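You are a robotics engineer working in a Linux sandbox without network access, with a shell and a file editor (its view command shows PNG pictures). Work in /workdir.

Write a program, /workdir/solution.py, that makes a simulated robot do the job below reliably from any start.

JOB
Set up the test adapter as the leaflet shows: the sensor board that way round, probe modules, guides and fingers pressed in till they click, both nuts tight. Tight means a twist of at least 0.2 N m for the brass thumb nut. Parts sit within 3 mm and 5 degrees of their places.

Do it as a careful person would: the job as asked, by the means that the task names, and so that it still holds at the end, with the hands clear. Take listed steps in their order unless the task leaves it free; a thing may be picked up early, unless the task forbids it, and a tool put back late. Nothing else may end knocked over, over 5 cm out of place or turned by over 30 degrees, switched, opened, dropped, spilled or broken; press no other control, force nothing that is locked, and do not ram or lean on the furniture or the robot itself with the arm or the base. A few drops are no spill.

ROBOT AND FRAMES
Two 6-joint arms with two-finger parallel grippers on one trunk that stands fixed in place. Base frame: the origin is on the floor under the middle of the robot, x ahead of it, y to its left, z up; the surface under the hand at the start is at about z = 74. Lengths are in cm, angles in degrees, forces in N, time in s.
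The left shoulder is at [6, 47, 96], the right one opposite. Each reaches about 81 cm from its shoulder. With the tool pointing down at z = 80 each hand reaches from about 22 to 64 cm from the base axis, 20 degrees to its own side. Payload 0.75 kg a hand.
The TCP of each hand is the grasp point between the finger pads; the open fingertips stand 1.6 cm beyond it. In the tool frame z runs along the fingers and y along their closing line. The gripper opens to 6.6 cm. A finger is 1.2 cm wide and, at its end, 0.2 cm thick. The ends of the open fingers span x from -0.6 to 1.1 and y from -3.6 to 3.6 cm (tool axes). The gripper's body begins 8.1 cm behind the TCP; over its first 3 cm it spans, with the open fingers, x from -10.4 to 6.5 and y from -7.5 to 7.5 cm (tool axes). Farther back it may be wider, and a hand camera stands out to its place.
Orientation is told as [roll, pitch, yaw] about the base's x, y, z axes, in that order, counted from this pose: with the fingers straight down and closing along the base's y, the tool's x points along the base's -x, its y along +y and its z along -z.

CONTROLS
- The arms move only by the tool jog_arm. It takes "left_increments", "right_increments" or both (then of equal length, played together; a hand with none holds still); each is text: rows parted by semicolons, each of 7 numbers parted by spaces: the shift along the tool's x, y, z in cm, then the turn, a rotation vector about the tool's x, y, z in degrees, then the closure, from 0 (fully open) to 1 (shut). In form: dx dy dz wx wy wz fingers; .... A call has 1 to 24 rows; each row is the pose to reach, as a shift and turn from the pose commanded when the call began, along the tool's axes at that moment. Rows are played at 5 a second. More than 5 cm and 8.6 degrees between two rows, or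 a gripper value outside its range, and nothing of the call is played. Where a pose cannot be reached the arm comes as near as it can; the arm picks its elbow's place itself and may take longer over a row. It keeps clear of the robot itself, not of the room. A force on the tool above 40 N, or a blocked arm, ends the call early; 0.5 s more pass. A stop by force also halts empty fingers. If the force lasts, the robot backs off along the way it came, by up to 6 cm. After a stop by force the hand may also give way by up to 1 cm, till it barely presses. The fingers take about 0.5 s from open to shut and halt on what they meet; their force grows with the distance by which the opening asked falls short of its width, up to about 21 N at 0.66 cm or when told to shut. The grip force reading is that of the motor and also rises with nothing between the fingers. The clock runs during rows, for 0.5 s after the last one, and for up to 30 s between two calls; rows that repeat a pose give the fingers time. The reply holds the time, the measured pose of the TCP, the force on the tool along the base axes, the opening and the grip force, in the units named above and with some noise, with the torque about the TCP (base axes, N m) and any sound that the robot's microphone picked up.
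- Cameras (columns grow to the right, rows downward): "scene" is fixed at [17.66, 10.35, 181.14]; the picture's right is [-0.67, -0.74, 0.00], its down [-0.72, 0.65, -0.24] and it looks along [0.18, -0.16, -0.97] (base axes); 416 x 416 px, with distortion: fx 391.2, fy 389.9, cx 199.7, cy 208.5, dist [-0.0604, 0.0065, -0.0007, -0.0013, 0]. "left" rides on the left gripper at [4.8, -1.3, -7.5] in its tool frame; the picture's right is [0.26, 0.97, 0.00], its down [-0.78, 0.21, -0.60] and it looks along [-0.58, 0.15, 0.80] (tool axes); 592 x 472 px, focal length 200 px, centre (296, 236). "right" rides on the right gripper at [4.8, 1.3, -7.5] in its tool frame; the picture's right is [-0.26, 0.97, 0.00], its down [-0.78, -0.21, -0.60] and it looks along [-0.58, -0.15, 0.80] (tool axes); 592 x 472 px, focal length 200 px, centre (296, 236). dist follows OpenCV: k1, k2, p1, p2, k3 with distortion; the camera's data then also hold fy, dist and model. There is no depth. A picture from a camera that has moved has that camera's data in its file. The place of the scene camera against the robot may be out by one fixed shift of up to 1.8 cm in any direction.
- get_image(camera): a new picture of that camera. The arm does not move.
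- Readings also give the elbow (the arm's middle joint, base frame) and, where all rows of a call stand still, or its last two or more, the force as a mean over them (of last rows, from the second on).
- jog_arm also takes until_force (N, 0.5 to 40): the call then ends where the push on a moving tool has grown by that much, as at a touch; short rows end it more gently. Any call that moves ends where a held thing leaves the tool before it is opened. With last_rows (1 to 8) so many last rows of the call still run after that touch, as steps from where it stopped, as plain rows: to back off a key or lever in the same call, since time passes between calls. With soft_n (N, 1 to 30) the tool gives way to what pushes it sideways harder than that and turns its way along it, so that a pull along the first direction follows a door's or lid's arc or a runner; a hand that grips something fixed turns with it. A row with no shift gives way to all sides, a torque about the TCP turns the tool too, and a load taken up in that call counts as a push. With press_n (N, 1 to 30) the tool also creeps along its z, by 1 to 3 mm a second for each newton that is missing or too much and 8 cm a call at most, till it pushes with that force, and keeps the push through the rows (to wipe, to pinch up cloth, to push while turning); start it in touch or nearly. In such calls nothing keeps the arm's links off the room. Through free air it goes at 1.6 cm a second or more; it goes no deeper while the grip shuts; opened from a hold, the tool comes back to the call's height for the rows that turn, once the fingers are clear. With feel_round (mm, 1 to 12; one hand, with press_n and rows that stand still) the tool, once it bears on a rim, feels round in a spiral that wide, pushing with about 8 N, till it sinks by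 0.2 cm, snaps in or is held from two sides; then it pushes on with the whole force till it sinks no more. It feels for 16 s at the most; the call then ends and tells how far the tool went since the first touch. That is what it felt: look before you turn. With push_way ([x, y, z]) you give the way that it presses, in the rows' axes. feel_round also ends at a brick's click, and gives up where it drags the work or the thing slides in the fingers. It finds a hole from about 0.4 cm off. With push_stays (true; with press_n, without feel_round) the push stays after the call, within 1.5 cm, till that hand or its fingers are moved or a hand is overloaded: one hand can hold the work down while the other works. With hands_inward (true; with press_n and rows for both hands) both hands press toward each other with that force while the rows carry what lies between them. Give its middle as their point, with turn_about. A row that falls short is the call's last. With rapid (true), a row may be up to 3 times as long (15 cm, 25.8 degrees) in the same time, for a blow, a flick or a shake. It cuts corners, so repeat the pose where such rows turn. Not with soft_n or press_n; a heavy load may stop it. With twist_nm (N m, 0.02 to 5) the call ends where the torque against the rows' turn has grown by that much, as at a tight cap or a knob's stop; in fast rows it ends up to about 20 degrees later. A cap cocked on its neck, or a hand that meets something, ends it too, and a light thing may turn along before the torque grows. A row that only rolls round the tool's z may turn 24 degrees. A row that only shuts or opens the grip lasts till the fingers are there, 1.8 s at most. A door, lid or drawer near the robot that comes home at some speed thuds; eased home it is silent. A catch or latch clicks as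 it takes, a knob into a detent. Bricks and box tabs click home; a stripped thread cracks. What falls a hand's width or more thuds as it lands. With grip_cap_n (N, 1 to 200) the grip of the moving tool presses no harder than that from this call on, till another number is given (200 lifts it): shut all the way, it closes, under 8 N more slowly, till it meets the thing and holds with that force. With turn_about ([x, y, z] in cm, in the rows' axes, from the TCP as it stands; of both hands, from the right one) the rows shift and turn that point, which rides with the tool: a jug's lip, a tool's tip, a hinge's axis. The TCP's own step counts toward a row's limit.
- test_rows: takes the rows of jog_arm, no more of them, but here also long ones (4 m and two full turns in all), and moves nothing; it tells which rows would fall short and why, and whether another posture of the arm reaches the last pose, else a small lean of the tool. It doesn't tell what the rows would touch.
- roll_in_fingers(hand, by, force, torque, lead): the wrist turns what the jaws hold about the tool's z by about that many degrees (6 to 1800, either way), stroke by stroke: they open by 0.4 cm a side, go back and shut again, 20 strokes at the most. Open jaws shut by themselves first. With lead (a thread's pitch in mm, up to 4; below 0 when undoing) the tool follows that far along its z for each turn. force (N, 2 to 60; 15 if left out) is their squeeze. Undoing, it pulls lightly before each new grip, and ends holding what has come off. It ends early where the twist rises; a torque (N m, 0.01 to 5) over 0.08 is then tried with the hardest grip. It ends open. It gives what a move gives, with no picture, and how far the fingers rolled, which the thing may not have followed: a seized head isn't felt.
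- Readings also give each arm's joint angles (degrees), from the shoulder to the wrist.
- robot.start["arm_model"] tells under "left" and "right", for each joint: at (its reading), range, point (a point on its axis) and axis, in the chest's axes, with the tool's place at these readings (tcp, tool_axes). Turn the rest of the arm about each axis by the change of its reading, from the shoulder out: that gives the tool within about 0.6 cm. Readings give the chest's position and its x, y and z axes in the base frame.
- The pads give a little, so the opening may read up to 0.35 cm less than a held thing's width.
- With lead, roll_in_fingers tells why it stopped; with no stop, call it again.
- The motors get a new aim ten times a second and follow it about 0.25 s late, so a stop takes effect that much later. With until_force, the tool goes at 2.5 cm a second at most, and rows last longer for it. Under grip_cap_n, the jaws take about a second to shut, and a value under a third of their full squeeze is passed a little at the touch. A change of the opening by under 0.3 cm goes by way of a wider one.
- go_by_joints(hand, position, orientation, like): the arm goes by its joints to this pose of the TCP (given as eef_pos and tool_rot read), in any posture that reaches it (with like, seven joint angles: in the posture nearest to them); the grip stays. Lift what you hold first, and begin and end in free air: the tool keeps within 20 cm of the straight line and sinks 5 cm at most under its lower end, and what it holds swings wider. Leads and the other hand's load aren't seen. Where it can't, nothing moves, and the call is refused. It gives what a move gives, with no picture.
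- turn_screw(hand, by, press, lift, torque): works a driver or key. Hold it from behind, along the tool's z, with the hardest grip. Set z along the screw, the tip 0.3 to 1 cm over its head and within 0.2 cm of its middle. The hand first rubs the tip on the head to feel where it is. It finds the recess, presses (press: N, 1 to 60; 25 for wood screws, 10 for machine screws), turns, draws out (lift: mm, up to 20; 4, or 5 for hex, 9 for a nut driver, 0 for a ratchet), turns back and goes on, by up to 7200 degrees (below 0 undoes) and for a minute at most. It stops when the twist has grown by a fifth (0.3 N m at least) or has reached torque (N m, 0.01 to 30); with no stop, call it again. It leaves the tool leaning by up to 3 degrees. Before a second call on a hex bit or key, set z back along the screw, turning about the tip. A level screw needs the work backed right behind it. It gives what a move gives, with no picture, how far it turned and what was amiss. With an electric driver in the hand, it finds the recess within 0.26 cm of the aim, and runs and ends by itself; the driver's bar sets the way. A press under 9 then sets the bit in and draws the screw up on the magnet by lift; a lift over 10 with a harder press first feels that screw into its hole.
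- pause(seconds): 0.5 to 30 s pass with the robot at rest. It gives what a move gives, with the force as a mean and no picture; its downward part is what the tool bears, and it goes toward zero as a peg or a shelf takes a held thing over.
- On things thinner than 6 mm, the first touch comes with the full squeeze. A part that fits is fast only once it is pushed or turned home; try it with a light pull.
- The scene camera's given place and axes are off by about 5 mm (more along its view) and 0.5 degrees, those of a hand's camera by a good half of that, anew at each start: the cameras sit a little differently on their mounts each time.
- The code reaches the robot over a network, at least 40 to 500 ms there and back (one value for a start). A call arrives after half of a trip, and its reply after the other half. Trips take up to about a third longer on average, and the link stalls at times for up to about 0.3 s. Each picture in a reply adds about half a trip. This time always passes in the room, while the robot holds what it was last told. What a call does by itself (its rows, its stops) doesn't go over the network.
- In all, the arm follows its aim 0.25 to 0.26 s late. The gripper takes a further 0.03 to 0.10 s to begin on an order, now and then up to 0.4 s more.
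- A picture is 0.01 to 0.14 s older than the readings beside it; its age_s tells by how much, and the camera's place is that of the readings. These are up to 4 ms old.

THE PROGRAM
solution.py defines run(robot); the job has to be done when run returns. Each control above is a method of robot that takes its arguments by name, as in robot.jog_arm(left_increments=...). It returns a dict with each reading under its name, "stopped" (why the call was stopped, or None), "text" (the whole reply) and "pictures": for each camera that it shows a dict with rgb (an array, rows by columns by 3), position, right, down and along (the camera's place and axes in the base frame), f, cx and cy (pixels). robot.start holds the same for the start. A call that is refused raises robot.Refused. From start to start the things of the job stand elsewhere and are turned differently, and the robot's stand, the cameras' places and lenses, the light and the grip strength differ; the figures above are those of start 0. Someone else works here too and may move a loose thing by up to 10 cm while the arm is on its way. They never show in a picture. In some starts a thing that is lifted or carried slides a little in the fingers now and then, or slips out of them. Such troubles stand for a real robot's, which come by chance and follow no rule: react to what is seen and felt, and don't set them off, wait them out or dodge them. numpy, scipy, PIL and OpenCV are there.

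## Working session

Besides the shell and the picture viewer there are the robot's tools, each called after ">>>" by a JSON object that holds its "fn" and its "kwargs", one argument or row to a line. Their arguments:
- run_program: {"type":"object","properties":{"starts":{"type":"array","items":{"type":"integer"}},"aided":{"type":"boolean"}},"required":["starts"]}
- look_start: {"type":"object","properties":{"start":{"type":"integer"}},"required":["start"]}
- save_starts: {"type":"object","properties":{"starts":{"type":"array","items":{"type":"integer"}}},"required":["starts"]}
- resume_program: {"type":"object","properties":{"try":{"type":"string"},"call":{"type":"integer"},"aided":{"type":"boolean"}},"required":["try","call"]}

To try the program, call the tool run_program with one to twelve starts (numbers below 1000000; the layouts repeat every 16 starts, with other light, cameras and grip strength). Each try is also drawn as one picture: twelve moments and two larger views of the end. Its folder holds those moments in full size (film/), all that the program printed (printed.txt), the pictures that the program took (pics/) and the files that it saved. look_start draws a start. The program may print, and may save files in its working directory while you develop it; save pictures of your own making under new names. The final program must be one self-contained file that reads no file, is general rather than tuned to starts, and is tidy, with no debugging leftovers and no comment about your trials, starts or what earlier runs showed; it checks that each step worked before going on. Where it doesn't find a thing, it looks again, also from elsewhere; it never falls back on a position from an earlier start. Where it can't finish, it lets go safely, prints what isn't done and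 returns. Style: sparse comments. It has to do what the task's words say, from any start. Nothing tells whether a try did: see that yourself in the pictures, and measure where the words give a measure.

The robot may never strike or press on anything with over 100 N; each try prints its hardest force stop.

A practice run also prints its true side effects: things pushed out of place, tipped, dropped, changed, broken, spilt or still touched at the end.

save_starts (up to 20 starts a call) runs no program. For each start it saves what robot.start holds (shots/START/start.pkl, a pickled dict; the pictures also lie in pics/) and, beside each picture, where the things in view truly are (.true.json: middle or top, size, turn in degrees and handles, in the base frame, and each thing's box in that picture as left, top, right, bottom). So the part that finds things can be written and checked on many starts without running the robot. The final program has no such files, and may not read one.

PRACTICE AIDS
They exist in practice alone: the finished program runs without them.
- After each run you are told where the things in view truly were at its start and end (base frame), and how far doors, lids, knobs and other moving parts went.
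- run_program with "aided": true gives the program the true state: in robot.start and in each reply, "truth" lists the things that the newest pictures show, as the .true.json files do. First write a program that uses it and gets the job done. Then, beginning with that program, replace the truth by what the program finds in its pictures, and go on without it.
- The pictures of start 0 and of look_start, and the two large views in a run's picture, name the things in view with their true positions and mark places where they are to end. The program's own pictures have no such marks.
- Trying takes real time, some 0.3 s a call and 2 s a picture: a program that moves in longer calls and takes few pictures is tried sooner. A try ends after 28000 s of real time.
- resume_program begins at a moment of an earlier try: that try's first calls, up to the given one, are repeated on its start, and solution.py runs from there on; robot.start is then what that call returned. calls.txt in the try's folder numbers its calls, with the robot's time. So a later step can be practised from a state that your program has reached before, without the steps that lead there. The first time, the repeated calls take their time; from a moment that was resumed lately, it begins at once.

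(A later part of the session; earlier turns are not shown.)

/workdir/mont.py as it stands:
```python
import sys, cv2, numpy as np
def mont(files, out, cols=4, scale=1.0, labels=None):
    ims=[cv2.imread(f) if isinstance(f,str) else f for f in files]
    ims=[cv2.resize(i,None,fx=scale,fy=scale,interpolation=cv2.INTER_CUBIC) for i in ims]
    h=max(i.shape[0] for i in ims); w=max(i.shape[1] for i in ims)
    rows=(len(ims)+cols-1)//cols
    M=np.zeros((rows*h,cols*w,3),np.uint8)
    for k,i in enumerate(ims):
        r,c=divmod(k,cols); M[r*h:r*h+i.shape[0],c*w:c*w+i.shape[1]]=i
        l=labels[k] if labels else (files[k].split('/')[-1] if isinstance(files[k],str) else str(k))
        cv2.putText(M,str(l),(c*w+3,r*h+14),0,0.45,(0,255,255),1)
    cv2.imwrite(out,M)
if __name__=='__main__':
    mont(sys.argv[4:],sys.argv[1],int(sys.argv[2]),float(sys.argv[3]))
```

```bash
cd /workdir; cat src/a_geom.py src/b_vision.py
```

```text
"""Assembles the test adapter with two soft arms, guided by the hand cameras."""
import cv2
import numpy as np
from scipy.spatial.transform import Rotation

UP = np.array([0.0, 0.0, 1.0])
DOWN = np.diag([-1.0, 1.0, -1.0])
TABLE = 74.0


# ---------------------------------------------------------------- geometry

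def rot(vector):
    return cv2.Rodrigues(np.radians(np.asarray(vector, float)))[0]


def unrot(matrix):
    return Rotation.from_matrix(matrix).as_rotvec(degrees=True)


def rx(angle):
    return rot([angle, 0, 0])


def ry(angle):
    return rot([0, angle, 0])


def rz(angle):
    return rot([0, 0, angle])


def frame(place=(0, 0, 0), turn=None):
    T = np.eye(4)
    T[:3, 3] = place
    if turn is not None:
        T[:3, :3] = turn
    return T


def inv(T):
    return frame(-T[:3, :3].T @ T[:3, 3], T[:3, :3].T)


def apply(T, points):
    return np.asarray(points, float) @ T[:3, :3].T + T[:3, 3]


def shifted(T, by):
    return frame(by) @ T


def nudge(T, step):
    """T shifted and turned along its own axes."""
    return T @ frame(step[:3], rot(step[3:]))


def between(A, B):
    """The step with which nudge(A, step) is B."""
    D = inv(A) @ B
    return np.r_[D[:3, 3], unrot(D[:3, :3])]


def norm(v):
    return float(np.linalg.norm(v))


def unit(v):
    return np.asarray(v, float) / max(norm(v), 1e-9)


def wrap(angle, period=360.0):
    return (angle + period / 2) % period - period / 2


def yaw_of(T):
    return float(np.degrees(np.arctan2(T[1, 0] - T[0, 1], T[0, 0] + T[1, 1])))


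def lean_of(T):
    return float(np.degrees(np.arccos(np.clip(T[2, 2], -1, 1))))


def leaning(heading, tilt, spin=0.0):
    """Tool axes: fingers tilted from straight down toward the heading, then spun."""
    return rz(heading) @ ry(-tilt) @ rz(spin) @ DOWN


# -------------------------------------------------------------- kinematics

SHOULDER = np.array([6.0, -47.0, 96.0])
UPPER, FORE, HAND = np.array([5.955, 0.0, 30.0]), 30.0, 19.98
MIRROR = np.diag([1.0, -1.0, 1.0, 1.0])
FLANGE = ry(-90) @ DOWN


def sided(side, T):
    return MIRROR @ T @ MIRROR if side == 'left' else T


def forward(side, q):
    upper = rz(q[0]) @ ry(q[1])
    fore = upper @ ry(q[2] - 90)
    R = fore @ rx(q[3]) @ ry(q[4]) @ rx(q[5]) @ FLANGE
    return sided(side, frame(SHOULDER + upper @ UPPER + fore[:, 0] * FORE + R[:, 2] * HAND, R))


def jacobian(side, q):
    """The tool's shift (cm) and turn (degrees) along the base's axes, per degree of each joint."""
    T = forward(side, q)
    moved = [forward(side, q + 0.01 * e) for e in np.eye(6)]
    return np.array([np.r_[M[:3, 3] - T[:3, 3], unrot(M[:3, :3] @ T[:3, :3].T)] for M in moved]).T / 0.01


def wrist_of(side, T):
    T = sided(side, T)
    return T[:3, 3] - HAND * T[:3, 2] - SHOULDER


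def arm_joints(w):
    """Waist, shoulder and elbow for a place of the wrist, told from the shoulder."""
    a, d = norm(UPPER), norm(w)
    crank = np.degrees(np.arctan2(UPPER[0], UPPER[2]))
    bend = np.degrees(np.arccos(np.clip((d * d - a * a - FORE ** 2) / (2 * a * FORE), -1, 1)))
    rise = np.degrees(np.arcsin(w[2] / d) + np.arccos(np.clip((d * d + a * a - FORE ** 2) / (2 * a * d), -1, 1)))
    return np.array([np.degrees(np.arctan2(w[1], w[0])), 90 - crank - rise, bend + crank])


def joints_for(side, T, near=None):
    """Joint angles for a pose: the wrist nearest to near, or else with the least forearm roll."""
    q = arm_joints(wrist_of(side, T))
    E = (rz(q[0]) @ ry(q[1] + q[2] - 90)).T @ sided(side, T)[:3, :3] @ FLANGE.T
    w = np.degrees([np.arctan2(E[1, 0], -E[2, 0]), np.arccos(np.clip(E[0, 0], -1, 1)), np.arctan2(E[0, 1], E[0, 2])])
    other = wrap(w * [1, -1, 1] + [180, 0, 180])
    if near is None:
        return np.r_[q, w if abs(w[0]) < 115 else other]
    return np.r_[q, min((w, other), key=lambda v: norm(v - near[3:]))]


# ------------------------------------------------------- edge-based vision

class Shape:
    """A part as the camera sees it: edges to match and solids that hide them."""

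    def __init__(self):
        self.lines, self.rings, self.rods, self.boxes, self.drums = [], [], [], [], []

    def line(self, a, b, weight=1.0):
        self.lines.append(np.r_[a, b, weight])
        return self

    def rect(self, centre, size, z, weight=1.0):
        corners = [(centre[0] + i * size[0] / 2, centre[1] + j * size[1] / 2, z)
                   for i, j in ((-1, -1), (1, -1), (1, 1), (-1, 1))]
        for k in range(4):
            self.line(corners[k], corners[k - 1], weight)
        return self

    def solid(self, centre, size, z0, z1):
        self.boxes.append(np.array([[centre[0] - size[0] / 2, centre[1] - size[1] / 2, z0],
                                    [centre[0] + size[0] / 2, centre[1] + size[1] / 2, z1]]))
        return self

    def box(self, centre, size, z0, z1, top=1.0, sides=1.0, foot=1.0):
        if top:
            self.rect(centre, size, z1, top)
        if foot:
            self.rect(centre, size, z0, foot)
        for i in (-1, 1) if sides else ():
            for j in (-1, 1):
                x, y = centre[0] + i * size[0] / 2, centre[1] + j * size[1] / 2
                self.line((x, y, z0), (x, y, z1), sides)
        return self.solid(centre, size, z0, z1)

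    def ring(self, centre, radius, z, weight=1.0):
        self.rings.append(np.r_[centre, z, radius, weight])
        return self

    def drum(self, centre, radius, z0, z1, top=1.0, sides=1.0, foot=1.0):
        if top:
            self.ring(centre, radius, z1, top)
        if foot:
            self.ring(centre, radius, z0, foot)
        if sides:
            self.rods.append(np.r_[centre, z0, z1, radius, sides])
        self.drums.append(np.r_[centre, z0, z1, radius])
        return self

    def add(self, other, at=(0, 0, 0), weight=1.0):
        x, y, z = at
        if weight:
            self.lines += [(v + [x, y, z, x, y, z, 0]) * [1, 1, 1, 1, 1, 1, weight] for v in other.lines]
            self.rings += [(v + [x, y, z, 0, 0]) * [1, 1, 1, 1, weight] for v in other.rings]
            self.rods += [(v + [x, y, z, z, 0, 0]) * [1, 1, 1, 1, 1, weight] for v in other.rods]
        self.boxes += [v + [x, y, z] for v in other.boxes]
        self.drums += [v + [x, y, z, z, 0] for v in other.drums]
        return self

    def samples(self, eye, pitch):
        """Edge points, tangents and weights, about pitch radians apart as seen from the eye."""
        lines = list(self.lines)
        for x, y, z0, z1, r, w in self.rods:
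            d = eye[:2] - (x, y)
            if norm(d) > r * 1.05:
                for s in (-1, 1):
                    a = np.arctan2(d[1], d[0]) + s * np.arccos(r / norm(d))
                    u, v = x + r * np.cos(a), y + r * np.sin(a)
                    lines.append(np.array([u, v, z0, u, v, z1, w]))
        out = []
        if lines:
            L = np.array(lines)
            a, d = L[:, :3], L[:, 3:6] - L[:, :3]
            sight = a + d / 2 - eye
            span = np.linalg.norm(np.cross(d, sight), axis=1) / (sight ** 2).sum(1)
            count = np.clip((span / pitch).astype(int), 0, 60)
            k = np.repeat(np.arange(len(L)), count)
            t = (np.arange(len(k)) - np.repeat(np.cumsum(count) - count, count) + 0.75) / (count[k] + 0.5)
            out.append(np.c_[a[k] + d[k] * t[:, None], d[k] / np.linalg.norm(d[k], axis=1)[:, None], L[k, 6]])
        for x, y, z, r, w in self.rings:
            n = int(np.clip(2 * np.pi * r / norm(eye - (x, y, z)) / pitch, 8, 80))
            c, s = np.cos(np.arange(n) * 2 * np.pi / n), np.sin(np.arange(n) * 2 * np.pi / n)
            out.append(np.c_[x + r * c, y + r * s, np.full(n, z), -s, c, np.zeros(n), np.full(n, w)])
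        out = np.vstack(out)
        return out[:, :3], out[:, 3:6], out[:, 6]

    def hides(self, eye, points, grow):
        """Which points lie behind the solids, grown by that much."""
        ray = points - eye
        ray = np.where(np.abs(ray) < 1e-9, 1e-9, ray)
        hidden = np.zeros(len(points), bool)
        if self.boxes:
            B = np.array(self.boxes)
            t0 = (B[:, None, 0] - grow - eye) / ray
            t1 = (B[:, None, 1] + grow - eye) / ray
            enter, leave = np.minimum(t0, t1).max(2), np.maximum(t0, t1).min(2)
            hidden |= ((enter < leave) & (enter < 1) & (leave > 0)).any(0)
        for x, y, z0, z1, r in self.drums:
            o = eye[:2] - (x, y)
            a, b = (ray[:, :2] ** 2).sum(1), ray[:, :2] @ o
            root = np.sqrt(np.maximum(b * b - a * (o @ o - (r + grow) ** 2), 0))
            t0, t1 = (z0 - grow - eye[2]) / ray[:, 2], (z1 + grow - eye[2]) / ray[:, 2]
            enter = np.maximum((-b - root) / a, np.minimum(t0, t1))
            leave = np.minimum((-b + root) / a, np.maximum(t0, t1))
            hidden |= (enter < leave) & (enter < 1) & (leave > 0)
        return hidden


class View:
    """One picture; pose is the camera's frame (right, down, along)."""

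    def __init__(self, picture):
        self.rgb = np.ascontiguousarray(picture['rgb'][:, :, :3])
        self.image = cv2.GaussianBlur(self.rgb.astype(np.float32), (0, 0), 0.6)
        self.focal = np.array([picture['f'], picture.get('fy', picture['f'])], float)
        self.centre = np.array([picture['cx'], picture['cy']], float) - 0.5
        self.dist = picture.get('dist')
        u, _, vt = np.linalg.svd(np.array([picture['right'], picture['down'], picture['along']], float).T)
        self.pose = frame(picture['position'], u @ vt)
        self.free = np.zeros(self.rgb.shape[:2], np.uint8)
        self.free[3:-3, 3:-3] = 1

    def pixels(self, local):
        xy = local[..., :2] / np.maximum(local[..., 2:], 0.3)
        if self.dist is not None:
            k1, k2, p1, p2, k3 = self.dist
            x, y = np.clip(xy[..., 0], -1.2, 1.2), np.clip(xy[..., 1], -1.2, 1.2)
            r2 = x * x + y * y
            k = 1 + r2 * (k1 + r2 * (k2 + r2 * k3))
            xy = np.stack([x * k + 2 * p1 * x * y + p2 * (r2 + 2 * x * x),
                           y * k + p1 * (r2 + 2 * y * y) + 2 * p2 * x * y], -1)
        return xy * self.focal + self.centre

    def project(self, points):
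        return self.pixels(apply(inv(self.pose), points))

    def sees(self, uv):
        h, w = self.free.shape
        uv = np.rint(uv).astype(int)
        return self.free[np.clip(uv[..., 1], 0, h - 1), np.clip(uv[..., 0], 0, w - 1)] > 0

    def read(self, uv, image=None):
        uv = np.asarray(uv, np.float32)
        return cv2.remap(self.image if image is None else image, uv[..., 0], uv[..., 1],
                         cv2.INTER_LINEAR, borderMode=cv2.BORDER_REPLICATE)


class Fit:
    """A fitted pose, its information matrix, and how well the picture bears it out."""

    def __init__(self, pose, info, share, count):
        self.pose, self.info, self.share, self.count = pose, info, share, count


def visible_edges(view, shape, T, others=(), pitch=4.0):
    eye = apply(inv(T), view.pose[:3, 3])
    points, tangents, weights = shape.samples(eye, pitch / view.focal[0])
    local = apply(inv(view.pose) @ T, points)
    keep = (local[:, 2] > 1.5) & view.sees(view.pixels(local))
    points, tangents, weights = points[keep], tangents[keep], weights[keep]
    keep = ~shape.hides(eye, points, -0.025)
    for other, place in others:
        keep &= ~other.hides(apply(inv(place), view.pose[:3, 3]), apply(inv(place) @ T, points), 0.08)
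    return points[keep], tangents[keep], weights[keep]


def edge_normals(view, C, points, tangents):
    uv = view.pixels(apply(C, points))
    along = view.pixels(apply(C, points + 0.02 * tangents)) - uv
    along /= np.maximum(np.linalg.norm(along, axis=1), 1e-9)[:, None]
    return uv, along[:, ::-1] * [1, -1]


def edge_profiles(view, uv, normals, reach):
    """Colour gradient across each edge, at half-pixel steps within reach."""
    steps = np.arange(-reach - 1, reach + 1.01, 0.5)
    spots = uv[:, None] + steps[None, :, None] * normals[:, None]
    side = (normals[:, ::-1] * [1, -1])[:, None] * 1.3
    colour = (view.read(spots) + view.read(spots + side) + view.read(spots - side)) / 3
    change = np.sqrt(((colour[:, 4:] - colour[:, :-4]) ** 2).mean(2)) / 2
    level = (colour[:, 4:] + colour[:, :-4]).mean(2) / 2
    return steps[2:-2], change / (0.35 + level / 150) * view.sees(spots[:, 2:-2])


def edge_offsets(view, uv, normals, reach):
    """Distance to the likeliest image edge along each normal, and its strength."""
    steps, g = edge_profiles(view, uv, normals, reach + 1)
    mid = g[:, 1:-1]
    peak = (mid >= g[:, :-2]) & (mid > g[:, 2:]) & (g[:, :-2] > 0) & (g[:, 2:] > 0)
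    merit = peak * mid / (mid + 8) * np.exp(-0.5 * (steps[1:-1] / (0.7 * reach)) ** 2)
    k, n = merit.argmax(1) + 1, np.arange(len(g))
    a, b, c = g[n, k - 1], g[n, k], g[n, k + 1]
    offset = steps[k] + 0.25 * np.clip((a - c) / np.minimum(a - 2 * b + c, -1e-6), -1, 1)
    return offset, np.where(merit.max(1) > 0, np.clip((b - 1.2) / 4, 0, 1), 0)


def edge_jacobian(view, C, points, normals):
    """Change of the edge offsets per cm and degree along the shape's own axes."""
    local = apply(C, points)
    n = normals * view.focal
    g = np.c_[n, -(n * local[:, :2]).sum(1) / local[:, 2]] / local[:, 2:] @ C[:3, :3]
    return np.c_[g, np.radians(np.cross(points, g))]


def refine(view, shape, T, prior, info, others=(), reaches=(6, 4, 3, 2, 2)):
    """Pulls the shape onto the picture's edges; prior and info say what was known."""
    share, count, total = 0.0, 0, info
    for reach in reaches:
        points, tangents, weights = visible_edges(view, shape, T, others)
        if len(points) < 6:
            return Fit(T, info, 0.0, 0)
        C = inv(view.pose) @ T
        uv, normals = edge_normals(view, C, points, tangents)
        offset, strength = edge_offsets(view, uv, normals, reach)
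        J = edge_jacobian(view, C, points, normals)
        back, step = between(T, prior), np.zeros(6)
        for scale in (reach, reach / 2, max(reach / 4, 0.6), max(reach / 4, 0.6)):
            w = 0.7 * weights * strength / (1 + ((offset - J @ step) / scale) ** 2) ** 2
            total = J.T @ (J * w[:, None]) + info
            step = np.linalg.solve(total, J.T @ (w * offset) + info @ back)
        T = nudge(T, step)
        hit = weights * strength * np.exp(-0.5 * ((offset - J @ step) / 0.8) ** 2)
        share, count = float(hit.sum() / weights.sum()), float(hit.sum())
    return Fit(T, total, share, count)


def spread(*sigmas):
    return np.diag(1 / np.square(np.hstack(sigmas).astype(float)))


def carried(info, D):
    """Information about a frame, told along the axes of the frame D within it."""
    R, p = D[:3, :3], D[:3, 3]
    A = np.zeros((6, 6))
    A[:3, :3] = A[3:, 3:] = R
    A[:3, 3:] = np.radians(np.cross(p, R.T).T)
    return A.T @ info @ A


def edge_field(view):
    """Per direction, how well an edge of that direction is borne out near each pixel."""
    if not hasattr(view, 'field'):
        dx, dy = (cv2.Sobel(view.image, cv2.CV_32F, i, 1 - i, scale=1 / 8) for i in (1, 0))
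        xx, xy, yy = (dx * dx).mean(2), (dx * dy).mean(2), (dy * dy).mean(2)
        size = np.sqrt(xx + yy) / (0.35 + view.image.mean(2) / 150)
        angle = 0.5 * np.arctan2(2 * xy, xx - yy)
        strength = np.clip((size - 1.2) / 5, 0, 1)
        view.field = np.array([
            cv2.GaussianBlur(cv2.dilate((strength * np.cos(angle - k * np.pi / 12) ** 12).astype(np.float32),
                                        np.ones((3, 3), np.uint8)), (0, 0), 1.2) for k in range(12)])
        view.field[:, view.free == 0] = 0.3
    return view.field


def locate(view, shape, prior, info, others=(), tries=3):
    """Searches the prior's range for the pose whose edges match best, then refines it."""
    points, tangents, weights = visible_edges(view, shape, prior, others, pitch=6.0)
    if len(points) < 6:
        return Fit(prior, info, 0.0, 0)
    field, rng = edge_field(view), np.random.default_rng(1)
    pick = rng.permutation(len(points))[:160]
    points, tangents, weights = points[pick], tangents[pick], weights[pick]
    C = inv(view.pose) @ prior
    normals = edge_normals(view, C, points, tangents)[1]
    bins = np.rint(np.arctan2(normals[:, 1], normals[:, 0]) * 12 / np.pi).astype(int) % 12
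    root = np.linalg.cholesky(np.linalg.inv(info))

    def merit(z):
        steps = z @ root.T
        turns = Rotation.from_rotvec(steps[:, 3:], degrees=True).as_matrix()
        uv = np.rint(view.pixels(apply(C, points @ turns.transpose(0, 2, 1) + steps[:, None, :3]))).astype(int)
        found = field[bins, np.clip(uv[..., 1], 0, field.shape[1] - 1), np.clip(uv[..., 0], 0, field.shape[2] - 1)]
        return found @ weights / weights.sum() - 0.004 * (z ** 2).sum(1)

    z = np.vstack([np.zeros(6), rng.normal(size=(1500, 6))])
    z = z[np.argsort(-merit(z))[:24]]
    for width in (0.4, 0.3, 0.2, 0.12, 0.07):
        trial = z[:, None] + width * rng.normal(size=(len(z), 40, 6))
        trial[:, 0] = z
        scores = merit(trial.reshape(-1, 6)).reshape(len(z), -1)
        z = trial[np.arange(len(z)), scores.argmax(1)][np.argsort(-scores.max(1))]
    starts = [prior]
    for candidate in z:
        T = nudge(prior, root @ candidate)
        gaps = [np.abs(view.project(apply(T, points)) - view.project(apply(S, points))).mean() for S in starts]
        if min(gaps) > 1.5 and len(starts) <= tries:
            starts.append(T)
    fits = [refine(view, shape, T, prior, info, others, (5, 3, 2, 2)) for T in starts]
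    return max(fits, key=lambda f: f.share * min(1.0, f.count / max(g.count for g in fits) + 0.2 if f.count else 0)
               - 0.003 * between(prior, f.pose) @ info @ between(prior, f.pose))
```

```bash
cd /workdir; cat src/c_arm.py src/d_parts.py
```

```text
# ------------------------------------------------------------------ the hand

OPEN = 6.6
TIP = np.array([0.25, 0.0, 1.68])
BLADE = np.array([(-0.23, 0.05, 1.7), (0.75, 0.05, 1.7), (-0.23, 0.25, 1.7), (0.75, 0.25, 1.7), (2.15, 0.45, -4.0),
                  (2.15, 2.67, -4.0), (-2.65, 0.7, -5.1), (-2.4, 0.75, -5.7), (-2.0, 2.7, -5.5)])
KNUCKLE = np.array([(x, d, z) for x, z in ((2.15, -4.0), (2.5, -4.7), (2.58, -5.4), (2.3, -5.8), (0, -5.9))
                    for d in (0.55, 2.75)])
SLIDE = np.array([(x, d, z) for x in (-1.9, 1.95) for d in (0.78, 2.75) for z in (-5.8, -7.4)])


def on_finger(points, width, sign):
    return (np.asarray(points, float) + [0, width / 2, 0]) * [1, sign, 1]


def finger_edges(width):
    shape = Shape()
    for sign in (-1, 1):
        shape.line(*on_finger([(0.71, 0.57, 1.72), (1.48, 1.97, -1.78)], width, sign))
        shape.line(*on_finger([(-0.23, 0.09, 1.72), (-2.41, 0.68, -4.28)], width, sign))
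        shape.line(*on_finger([(0.71, 0.05, 1.72), (-0.23, 0.05, 1.72)], width, sign), 2.0)
    return shape


class Halt(Exception):
    """A step did not work out."""


# ------------------------------------------------------------------- the arm

STIFFNESS = np.radians([77.0, 260.0, 220.0, 48.0, 80.0, 12.0])
LIMITS = np.array([[-170, 170], [-100, 67], [20, 160], [-168, 168], [-100, 121], [-168, 168]])


def pose_read(reply, side):
    turn = Rotation.from_euler('xyz', reply[side + '_tool_rot'], degrees=True).as_matrix()
    return frame(reply[side + '_eef_pos'], turn @ DOWN)


def gap(A, B):
    """Shift and turn from A to B along the base's axes."""
    return np.r_[B[:3, 3] - A[:3, 3], unrot(B[:3, :3] @ A[:3, :3].T)]


class Arm:
    """One arm. Poses are true ones: the readings with the joints' offsets added.

    Friction leaves each joint a dead band round its aim; lean tells at which end of it the joint rests.
    """

    def __init__(self, robot, side):
        self.robot, self.side = robot, side
        self.nominal = inv(pose_read(robot.start, side)) @ View(robot.start['pictures'][side]).pose
        self.errors = np.zeros(12)
        self.take(robot.start)
        self.aim, self.lean, self.lost = self.q.copy(), np.zeros(6), True
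        self.closure, self.sounds = 0.0, ''

    def take(self, reply):
        self.fuse(np.delete(reply[self.side + '_joint angles'], 2).astype(float), pose_read(reply, self.side))
        self.width = float(reply[self.side + '_width'])
        self.reply = reply

    def fuse(self, q, T):
        weight = 1 / np.r_[[0.015] * 3, [0.05] * 3]
        A = np.vstack([jacobian(self.side, q) * weight[:, None], np.eye(6) / 0.08])
        self.q = q + np.linalg.lstsq(A, np.r_[gap(forward(self.side, q), T) * weight, np.zeros(6)], rcond=None)[0]

    @property
    def pose(self):
        return forward(self.side, self.q + self.errors[:6])

    def camera(self, errors=None):
        errors = self.errors if errors is None else errors
        return forward(self.side, self.q + errors[:6]) @ nudge(self.nominal, errors[6:])

    def joints(self, T, near=None):
        return joints_for(self.side, T, None if near is None else near + self.errors[:6]) - self.errors[:6]

    def view_of(self, picture):
        view = View(picture)
        self.fuse(self.q, view.pose @ inv(self.nominal))
        view.pose = nudge(self.nominal, self.errors[6:])
        mask = np.zeros_like(view.free)
        for part in (BLADE, KNUCKLE, SLIDE):
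            for sign in (-1, 1):
                outline = np.clip(view.project(on_finger(part, self.width, sign)), -5000, 5000)
                cv2.fillConvexPoly(mask, cv2.convexHull(np.rint(outline).astype(np.int32)), 1)
        view.free[cv2.dilate(mask, np.ones((7, 7), np.uint8)) > 0] = 0
        view.pose = self.camera()
        return view

    def look(self):
        return self.view_of(self.robot.get_image(camera=self.side)['pictures'][self.side])

    def band(self, q):
        """Middle and half width of each joint's dead band, which follow the arm's weight."""
        J = jacobian(self.side, q)
        elbow = 30.6 * np.sin(np.radians(q[1] + 11.2))
        wrist = norm(wrist_of(self.side, forward(self.side, q))[:2])
        sag = 0.12 + 0.02 * elbow + 0.0112 * wrist + 0.25 * max(-J[2, 4], 0)
        middle = np.array([0, -sag, -0.42, 1.1 * J[2, 3], 0.4 * J[2, 4], 0])
        return middle, np.array([0.13, 0.1 + 0.68 * sag, 0.4, 0.15, 0.19, 0.14])

    def send(self, aims, closures=None, **options):
        start = forward(self.side, self.aim)
        closures = [self.closure] * len(aims) if closures is None else closures
        rows = ';'.join(' '.join('%.4f' % v for v in np.r_[between(start, forward(self.side, q)), c])
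                        for q, c in zip(aims, closures))
        reply = self.robot.jog_arm(**{self.side + '_increments': rows}, **options)
        self.aim, self.closure = np.array(aims[-1]), closures[-1]
        self.take(reply)
        self.sounds += ' '.join(line for line in reply['text'].lower().split('\n') if 'sound' in line)
        if reply['stopped'] or 'out of reach' in reply['text']:
            self.aim, self.lean, self.lost = self.q + self.band(self.q)[0], np.zeros(6), True
            return False
        return True

    def play(self, aims, **options):
        """Sends the aims in as many rows and calls as the limits ask for."""
        rows, last = [], self.aim
        for q in aims:
            step = gap(forward(self.side, last), forward(self.side, q))
            n = int(max(norm(step[:3]) / 4.5, norm(step[3:]) / 7.8, np.abs(q - last).max() / 12)) + 1
            rows += [last + (q - last) * k / n for k in range(1, n + 1)]
            last = q
        calls = -(-len(rows) // 20)
        return all(self.send(part, **options) for part in np.array_split(np.array(rows), calls))

    def regain(self):
        """Makes the commanded pose known again; the hand must be in free air."""
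        aim = self.q + self.band(self.q)[0]
        aim[2] = max(aim[2], LIMITS[2, 0] + 4)
        T = forward(self.side, aim)
        turn = Rotation.from_matrix(T[:3, :3] @ DOWN).as_euler('xyz', degrees=True)
        try:
            self.take(self.robot.go_by_joints(hand=self.side, position=T[:3, 3].tolist(), orientation=turn.tolist(),
                                              like=np.insert(aim, 2, 0).tolist()))
        except self.robot.Refused:
            return
        self.aim, self.lean, self.lost = aim, np.zeros(6), False

    def follow(self, path, **options):
        """Moves along joint angles, taking up each joint's dead band where it turns back."""
        aims, last = [], self.q
        for k, q in enumerate(path):
            ahead = path[min(k + 1, len(path) - 1)] - last
            lean = np.where(np.abs(ahead) > 0.08, np.sign(ahead), self.lean)
            if k == 0 and (lean != self.lean)[:3].any():
                middle, half = self.band(last)
                aims.append(last + middle + 0.85 * half * lean)
            middle, half = self.band(q)
            aims.append(q + middle + 0.95 * half * lean)
            self.lean, last = lean, q
        return self.play(aims, **options)

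    def line_to(self, T, start=None, pace=2.5):
        """Joint angles along a straight line, easing in and out."""
        q = self.q if start is None else start
        A = forward(self.side, q + self.errors[:6])
        goal, step = self.joints(T, q), gap(A, T)
        return self.course(q, goal, [A[:3, 3], T[:3, 3]], pace) if norm(step[3:]) > 12 else self.straight(q, A, step, pace)

    def straight(self, q, A, step, pace):
        n, path = int(max(norm(step[:3]) / pace, norm(step[3:]) / 4) * 1.4) + 2, []
        for t in np.sin(np.arange(1, n + 1) / n * np.pi / 2):
            q = self.joints(frame(A[:3, 3] + t * step[:3], rot(t * step[3:]) @ A[:3, :3]), q)
            q[2] = max(q[2], LIMITS[2, 0] - 2)
            path.append(q)
        return path

    def course(self, q0, q1, places, pace=3.5, turning=(0.0, 1.0)):
        """Joint angles that lead the TCP through the places while the wrist's joints turn evenly."""
        places = np.array(places)
        lengths = np.r_[0, np.cumsum(np.linalg.norm(np.diff(places, axis=0), axis=1) + 1e-6)]
        turn = np.abs(q1 - q0).max() / (turning[1] - turning[0])
        n = int(max(lengths[-1] / pace, turn / 7) * 1.25) + 3
        offsets, path, q = self.errors[:6], [], q0 + self.errors[:6]
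        for s in np.arange(1, n) / n:
            t = s - 0.1 * np.sin(2 * np.pi * s)
            place = np.array([np.interp(t * lengths[-1], lengths, places[:, i]) for i in range(3)])
            q = np.r_[q[:3], (q0 + offsets + np.interp(t, turning, (0, 1)) * (q1 - q0))[3:]]
            for _ in range(12):
                wrist = wrist_of(self.side, frame(place, forward(self.side, q)[:3, :3]))
                wrist[:2] *= min(1.0, np.sqrt(max(60.15 ** 2 - wrist[2] ** 2, 1)) / norm(wrist[:2]))
                q[:3] += 0.7 * (arm_joints(wrist) - q[:3])
            path.append(q - offsets)
        return path + [q1]

    def correction(self, T, slack):
        """The joint step toward T that spares the big joints, as they stick and slip, where the wrist can do it."""
        J, error = jacobian(self.side, self.q + self.errors[:6]), gap(self.pose, T)
        weight = 1 / np.r_[0.03, 0.03, slack, 0.3, 0.3, 0.3]
        best = None
        for k in range(8):
            used = np.array([k & 1, k & 2, k & 4, 1, 1, 1]) > 0
            A = np.vstack([J[:, used] * weight[:, None], np.eye(used.sum()) * 0.25])
            b = np.r_[error * weight, np.zeros(used.sum())]
            step = np.zeros(6)
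            step[used] = np.linalg.lstsq(A, b, rcond=None)[0]
            cost = norm(A @ step[used] - b) ** 2 + (used[:3] * np.where(step * self.lean < 0, 5.0, 1.5)[:3]).sum()
            if best is None or cost < best[0]:
                best = cost, step
        return best[1]

    def step(self, step, pace=0.25, **options):
        """A small joint step from where the arm rests."""
        half = self.band(self.q)[1]
        lean = np.where(np.abs(step) > 0.04, np.sign(step), self.lean)
        start = self.aim + 0.85 * half * (lean - self.lean)
        length = norm(jacobian(self.side, self.q)[:3] @ step)
        n = min(int(length / pace) + 2, 12)
        aims = [start] if (lean != self.lean)[:3].any() else []
        self.lean = lean
        return self.play(aims + [start + t * step for t in np.sin(np.arange(1, n + 1) / n * np.pi / 2)], **options)

    def settle(self, T, within=0.06, slack=0.12, tries=4, **options):
        """Steps toward T till it is met within that much sideways; returns what is left."""
        for _ in range(tries):
            error = gap(self.pose, T)
            if norm(error[:2]) < within and abs(error[2]) < 1.5 * slack and norm(error[3:]) < 0.6 + 3 * within:
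                break
            if not self.step(self.correction(T, slack), **options):
                break
        return gap(self.pose, T)

    def move(self, T, pace=2.5):
        if not self.follow(self.line_to(T, pace=pace)):
            raise Halt('the %s arm was stopped on its way' % self.side)

    def travel(self, T, height):
        """Up to that height, across and down to T."""
        if self.lost:
            self.regain()
        here, there = self.pose[:3, 3], T[:3, 3]
        top = [np.r_[p[:2], max(height, p[2])] for p in (here, there)]
        lengths = np.array([top[0][2] - here[2], norm(top[1] - top[0]), top[1][2] - there[2]]) + 0.5
        turning = np.cumsum(lengths)[:2] / lengths.sum() + np.array([-0.3, 0.3]) * lengths[[0, 2]] / lengths.sum()
        if not self.follow(self.course(self.q, self.joints(T), [here, *top, there], turning=turning)):
            raise Halt('the %s arm was stopped on its way' % self.side)

    def fingers(self, width, rows=3, **options):
        closure = float(np.clip(1 - width / OPEN, 0, 1))
        self.send([self.aim] * rows, [closure] * rows, **options)

    def load(self, force, at):
        """The change of aim with which the joints bear on a point with that force."""
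        J = jacobian(self.side, self.q + self.errors[:6])
        moment = np.cross(at - self.pose[:3, 3], force)
        return (np.degrees(J[:3].T @ force) + J[3:].T @ moment) / 100 / STIFFNESS


class Rig:
    """Learns the joints' offsets, the cameras' mounts and the base plate's place from pictures of the plate."""

    def __init__(self, arms, base):
        self.arms = arms
        own = np.r_[0.5, 0.5, 0.5, 3.5, 3.5, 3.5, 0.3, 0.3, 0.35, 0.25, 0.25, 0.25]
        self.state = np.r_[np.zeros(24), base[:3, 3], yaw_of(base)]
        self.cov = np.diag(np.r_[own, own, 1.2, 1.2, 0.03, 2.5] ** 2)

    def base(self, state=None):
        state = self.state if state is None else state
        return frame(state[24:27], rz(state[27]))

    def own(self, arm, state):
        k = 12 * self.arms.index(arm)
        return state[k:k + 12]

    def linear(self, seen):
        now = seen(self.state)
        return now, np.array([between(now, seen(self.state + 0.01 * e)) for e in np.eye(28)]).T / 0.01

    def update(self, seen, measured, noise):
        start = self.state
        for _ in range(2):
            now, H = self.linear(seen)
            gain = self.cov @ H.T @ np.linalg.inv(H @ self.cov @ H.T + noise)
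            self.state = start + gain @ (between(now, measured) + H @ (self.state - start))
        self.cov = self.cov - gain @ H @ self.cov
        for arm in self.arms:
            arm.errors = self.own(arm, self.state).copy()

    def doubt(self, arm, T):
        """Covariance of a thing's pose as this arm's camera would tell it."""
        H = self.linear(lambda state: inv(arm.camera(self.own(arm, state))) @ T)[1]
        return H @ self.cov @ H.T

    def learn_mount(self, arm, picture):
        view = View(picture)
        view.pose, T = np.eye(4), inv(arm.nominal)
        weak = carried(spread([0.4] * 3, [0.3] * 3), T)
        fit = locate(view, finger_edges(arm.width), T, weak)
        if fit.share > 0.75:
            self.update(lambda state: inv(nudge(arm.nominal, self.own(arm, state)[6:])), fit.pose,
                        np.linalg.inv(fit.info) + np.diag(np.square([0.02, 0.02, 0.02, 0.1, 0.1, 0.1])))
        return fit.share > 0.75

    def learn_base(self, arm, view, shape, others=()):
        """Fits the base plate in this view; returns its pose there, or None."""
        def seen(state):
            return inv(arm.camera(self.own(arm, state))) @ self.base(state)

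        flex = carried(spread([0.07] * 3, [0.12] * 3), inv(arm.pose) @ self.base())
        H = self.linear(seen)[1]
        cov = H @ self.cov @ H.T + np.linalg.inv(flex)
        search = locate if np.sqrt(np.diag(cov)[:3].max()) > 0.2 else lambda *a: refine(*a[:3], *a[2:], (4, 3, 2, 2))
        fit = search(view, shape, self.base(), np.linalg.inv(2 * cov), others)
        if fit.share < 0.45 or fit.count < 25:
            return None
        measured = inv(view.pose) @ fit.pose
        self.update(seen, measured, 2 * np.linalg.inv(fit.info) + np.linalg.inv(flex))
        view.pose = arm.camera()
        return view.pose @ measured


# ----------------------------------------------------------------- the parts
# Each frame has x across the thing, y along it to the left, and z = 0 at the face it rests on.

STUD, STUD_TOP = 9.5, 8.39
SHORT, PLATE, TALL, BRIDGE = 1.8, 0.75, 3.0, 1.0


def base_shape():
    shape = Shape().box((0, 0), (8.99, 22.92), -2.3, 0, foot=0, sides=0.4)
    for k in range(6):
        shape.rect((0, (2.5 - k) * 1.9), (1.98, 1.21), 0, 0.7)
    for i in (-1, 1):
        shape.drum((0, i * STUD), 0.385, 0, 6.5, top=0, foot=0.5).drum((0, i * STUD), 0.37, 6.5, STUD_TOP, foot=0)
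        shape.box((0, i * 12.57), (2.39, 2.22), -2.3, -1.73, foot=0, sides=0)
    return shape


def module_shape():
    return Shape().box((0, 0), (2.58, 1.49), 0, 1.38).solid((0, 0), (2.0, 0.8), 1.38, 2.5)


def guide_shape():
    shape = Shape().solid((0, 0), (3.18, 1.18), 0, 1.0).solid((0, 0), (3.18, 0.45), 0, 1.57)
    outline = [(-0.59, 0), (-0.59, 1.0), (-0.22, 1.57), (0.22, 1.57), (0.59, 1.0), (0.59, 0)]
    for k, (y, z) in enumerate(outline):
        shape.line((-1.59, y, z), (1.59, y, z), 1.0 if z < 0.5 else 0.6)
        for x in (-1.59, 1.59):
            shape.line((x, y, z), (x, *outline[k - 1]))
    return shape


def tube_shape(radius, height):
    return Shape().drum((0, 0), radius, 0, height).ring((0, 0), 0.45, height, 0.6)


def carrier_shape():
    shape = Shape().box((0, 0), (5.6, 21.6), 0, PLATE, foot=0.6).rect((0, 0), (3.08, 11.52), PLATE)
    for i in (-1, 1):
        shape.rect((0, i * 6.84), (2.02, 0.66), PLATE).ring((0, i * STUD), 0.43, PLATE)
        shape.line((i * 2.81, -6.1, 1.25), (i * 2.81, 6.1, 1.25), 0.4).solid((i * 2.6, 0), (0.4, 12.3), PLATE, 1.2)
    return shape


def board_shape():
    shape = Shape().box((0, 0), (4.6, 12.4), 0, 0.16, foot=0.3, sides=0)
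    return shape.box((0, 0), (2.39, 3.0), 0.16, 1.56, foot=0.6).box((0, -5.42), (3.17, 0.79), 0.16, 1.16)


def bridge_shape():
    shape = Shape().box((0, 0), (3.6, 21.6), 0, BRIDGE, foot=0.6)
    for y, radius in ((-STUD, 0.43), (-4.2, 0.32), (0, 0.32), (4.2, 0.32), (STUD, 0.43)):
        shape.ring((0, y), radius, BRIDGE)
    return shape


def head_shape():
    return Shape().drum((0, 0), 0.8, 0, 1.37, foot=0.7)


def tray_shape():
    return Shape().box((0, 0), (9.97, 17.95), 0, 1.2, foot=0.6)


def block_shape():
    return Shape().box((0, 0), (5.0, 12.0), 0, 4.18, foot=0.6)
```

```bash
cd /workdir; cat harness.py expbase.py exp.py replay.py crops.py
```

```text
import glob,pickle,time,builtins,sys,traceback,os
for _f in sorted(glob.glob('/workdir/src/*.py')): exec(compile(open(_f).read(),_f,'exec'))
np.set_printoptions(precision=2,suppress=True,linewidth=190)
class Spy:
    def __init__(s,robot):
        s.robot=robot; s.start=robot.start; s.Refused=robot.Refused; s.n=0; s.f=open('log.pkl','wb'); s.t=robot.start.get('t',0)
        pickle.dump(('start',{},dict(robot.start)),s.f)
    def __getattr__(s,name):
        fn=getattr(s.robot,name)
        def call(**kw):
            try: r=fn(**kw)
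            except s.Refused as e:
                pickle.dump((name,kw,{'refused':str(e)}),s.f); say('REFUSED',name,str(e)[:200]); raise
            s.n+=1; s.t=r.get('t',s.t); pickle.dump((name,kw,dict(r)),s.f); s.f.flush()
            extra=[l for l in r['text'].split('\n') if l and 'joints allow' not in l and not l.startswith(('t:','left_','right_','chest','truth','{')) and name!='get_image']
            if extra or r['stopped']: say('   <<',s.n,name,r['stopped'],' | '.join(extra)[:260])
            return r
        return call
_out=None
def say(*a):
    global _out
    if _out is None: _out=open('out.txt','w')
    print(*a,file=_out); _out.flush()
_k=[0]
def snap(tag,view,items=(),others=()):
    im=cv2.resize(view.rgb[:,:,::-1],None,fx=2,fy=2,interpolation=cv2.INTER_CUBIC)
    for k,(shape,T) in enumerate(items):
        p,t,w=visible_edges(view,shape,T,others,pitch=4)
        for u in (view.project(apply(T,p))+0.5)*2-0.5:
            cv2.circle(im,(int(round(u[0]*16)),int(round(u[1]*16))),12,[(255,0,255),(0,255,255),(0,0,255),(255,255,0)][k%4],-1,cv2.LINE_AA,4)
    os.makedirs('s',exist_ok=True); cv2.imwrite('s/%03d_%s.jpg'%(_k[0],tag),im); _k[0]+=1
def grasp(tip,heading,tilt,spin=0):
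    R=leaning(heading,tilt,spin); return frame(np.array(tip,float)-R@TIP,R)
class _P(pickle.Pickler):
    def persistent_id(s,o): return 'robot' if isinstance(o,Spy) else None
class _U(pickle.Unpickler):
    def persistent_load(s,p): return s.robot
    def find_class(s,m,n): return globals()[n] if n in globals() and isinstance(globals()[n],type) and not m.startswith('numpy') else super().find_class(m,n)
import types
_mod=types.ModuleType('devsol'); sys.modules['devsol']=_mod
def save(robot,tag,state):
    for k,v in list(globals().items()):
        if isinstance(v,type) and v.__module__ in ('builtins',globals().get('__name__'),'devsol') and k==v.__name__ and k not in dir(builtins): v.__module__='devsol'; setattr(_mod,k,v)
    with open('ck_%s.pkl'%tag,'wb') as f: _P(f).dump(state)
    say('CHECKPOINT',tag,'call',robot.n,'t',robot.t)
def load(robot,run,tag):
    u=_U(open('/workdir/runs/%s/ck_%s.pkl'%(run,tag),'rb')); u.robot=robot; return u.load()
class W: pass
spot=lambda k: ((k//4-.5)*5.8,(1.5-k%4)*4.8,1.2)
def lookbase(w,a,others=(),tag='base'):
    v=a.look(); T=w.rig.learn_base(a,v,base_shape(),list(others)+w.placed); say(tag,None if T is None else between(w.rig.base(),T)); return v,(w.rig.base() if T is None else T)
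def pickmod(w,k,G,M=None,wide=None):
        A,rig,tray=w.A,w.rig,w.tray; M=M or module_shape()
        wide=wide or 2.6*abs(G[0,1])+1.5*abs(G[1,1])
        A.fingers(wide+1.6,1)
        A.travel(shifted(tray@frame(spot(k))@G,(0,0,4)),88)
        sh=tray_shape()
        for j in w.have: sh.add(module_shape() if j<6 else guide_shape(),spot(j))
        v=A.look(); f=locate(v,sh,tray,np.linalg.inv(rig.doubt(A,tray)+np.diag(np.square([.3,.3,.1,.2,.2,.6])))); say('tray %.2f'%f.share,between(tray,f.pose)); tray=f.pose
        part=tray@frame(spot(k))
        A.move(part@G); say('move',gap(A.pose,part@G),A.q)
        v=A.look(); f=refine(v,sh,tray,tray,spread([.1]*3,[.3]*3),reaches=(3,2,2)); say('tray %.2f'%f.share,between(tray,f.pose)); w.tray=tray=f.pose; snap('pre',v,[(sh,tray)]); part=tray@frame(spot(k))
        A.fingers(0,4); say('grip',A.width,A.reply['right_gripper_force'],gap(A.pose,part@G))
        H=inv(A.pose)@part; w.have.remove(k)
        A.move(shifted(A.pose,(0,0,4)))
        return H
def held(A,H,M,tag,sig=(.1,3)):
    v=A.look(); T=A.pose@H; f=refine(v,M,T,T,spread([sig[0]]*3,[sig[1]]*3),reaches=(4,3,2,2)); say(tag,'%.2f %d'%(f.share,f.count),between(T,f.pose),A.width); snap(tag,v,[(M,f.pose)]); return inv(A.pose)@f.pose
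def calibrate(robot):
    w=W(); L,A=w.L,w.A=Arm(robot,'left'),Arm(robot,'right'); rig=w.rig=Rig([L,A],frame((58.5,-4.4,76.3)))
    for a in (L,A): rig.learn_mount(a,robot.start['pictures'][a.side])
    w.placed=[]
    for P in (frame((52,6,92),leaning(-30,15)),frame((54,0,90),leaning(0,35)),frame((57,8,88),leaning(-80,30))):
        L.travel(P,92); lookbase(w,L)
    L.travel(frame((33,25,98),leaning(-30,10)),100)
    for P in (frame((52,-14,92),leaning(30,15)),frame((54,-8,90),leaning(0,35)),frame((57,-16,88),leaning(80,30))):
        A.travel(P,92); lookbase(w,A)
    say(rig.state)
    w.tray=frame((47.5,-26.3,74),rz(-16.5)); w.have=list(range(8))
    save(robot,'calib',w); return w
def radial(A): return unit(np.r_[A.pose[:2,3]-sided(A.side,frame(SHOULDER))[:2,3],0])
def ramp(A,aim,n=3): return A.play([A.aim+(aim-A.aim)*k/n for k in range(1,n+1)])
def relax(A): ramp(A,A.q+A.band(A.q)[0],2); A.lean[:]=0
LOW=np.array([1.0,0,1.68])
def toppress(w,A,at,head,tilt,top=20):
    R=leaning(head,tilt); P=frame(at-R@LOW,R); A.fingers(0,2)
    A.travel(shifted(P,(0,0,2.5)),at[2]+5)
    def st(): return '%s %4.1f'%(apply(A.pose,LOW)-at,A.reply[A.side+'_ft_force'][2])
    A.move(shifted(P,(0,0,-.3)),pace=.8); say('touch',st(),A.q); snap('touch',A.look())
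    if A.reply[A.side+'_ft_force'][2]<5: A.move(shifted(P,(0,0,-1.4)),pace=.6); say('touch2',st()); snap('touch',A.look())
    a0=A.aim.copy()
    for F in np.arange(2,top,2):
        ramp(A,a0+A.load(-F*UP,at),2); say(F,st())
        if 'snap' in A.reply['text']: break
    ramp(A,a0); A.move(shifted(P,(0,0,3)))
def run(robot):
    robot=Spy(robot); w=calibrate(robot); A=w.A; M=module_shape()
    for slot,k,G,inhand in ((3,4,grasp((0.0,0,0.9),0,39),1),(5,2,grasp((0.0,0,0.9),0,28),0),(0,0,grasp((0.05,0.08,0.8),60,44),1)):
        say('== slot',slot)
        H=pickmod(w,k,G); held(A,H,M,'lifted'); S=frame((0,(2.5-slot)*1.9,0))
        A.travel(shifted(w.rig.base()@S@inv(H),(0,0,2.4)),88)
        v,T=lookbase(w,A,[(M,A.pose@H)]); seat=T@S; H=held(A,H,M,'hover'); goal=seat@inv(H); u=radial(A)
        def off(): return apply(inv(seat),apply(A.pose@H,(0,0,-.7)))+[0,0,.7]
        def st(): return '%s %4.1f %s'%(off(),A.reply['right_ft_force'][2],between(seat,A.pose@H)[3:])
        A.move(shifted(goal,(0,0,.45)),pace=.8); say('land',st()); a0=A.aim.copy(); q0=A.q.copy()
        for F,r in ((3,0),(4,-2.5),(4,2.5),(5,-4),(5,4)):
            ramp(A,a0+A.load(-F*UP+r*u,seat[:3,3])); say((F,r),st())
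            if off()[2]<.47: break
        a0=a0+A.q-q0
        if inhand:
            for F in np.arange(4,22,2):
                ramp(A,a0+A.load(-F*UP,seat[:3,3]),2); say(F,st())
                if 'snap' in A.reply['text']: break
        held(A,H,M,'after'); relax(A)
        A.fingers(A.width+.7,3); A.move(shifted(A.pose,(0,0,1.5)-2*A.pose[:3,2])); snap('end',A.look(),[(M,seat)])
        if not inhand: toppress(w,A,apply(seat,(0,0,2.9)),36,25); snap('end',A.look(),[(M,seat)])
        w.placed.append((M,seat)); save(robot,'m%d'%slot,w)
import pickle,os,sys
def readlog(run):
    f=open('/workdir/runs/%s/log.pkl'%run,'rb'); L=[]
    while True:
        try: L.append(pickle.load(f))
        except (EOFError,pickle.UnpicklingError): return L
class Done(BaseException): pass
class Fake:
    class Refused(Exception): pass
    def __init__(s,run): s.L=readlog(run); s.start=s.L[0][2]; s.k=0
    def __getattr__(s,name):
        def call(**kw):
            s.k+=1
            if s.k>=len(s.L): raise Done()
            n,k,r=s.L[s.k]; assert n==name,(s.k,n,name)
            if 'refused' in r: raise s.Refused(r['refused'])
            return r
        return call
import sys,cv2,glob
from mont import mont
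out,cols,x,y,w,h,s=sys.argv[1],int(sys.argv[2]),*map(int,sys.argv[3:7]),float(sys.argv[7])
fs=sys.argv[8:]
mont([cv2.imread(f)[y:y+h,x:x+w] for f in fs],out,cols,s,[f.split('/')[-1][:-4] for f in fs])
```

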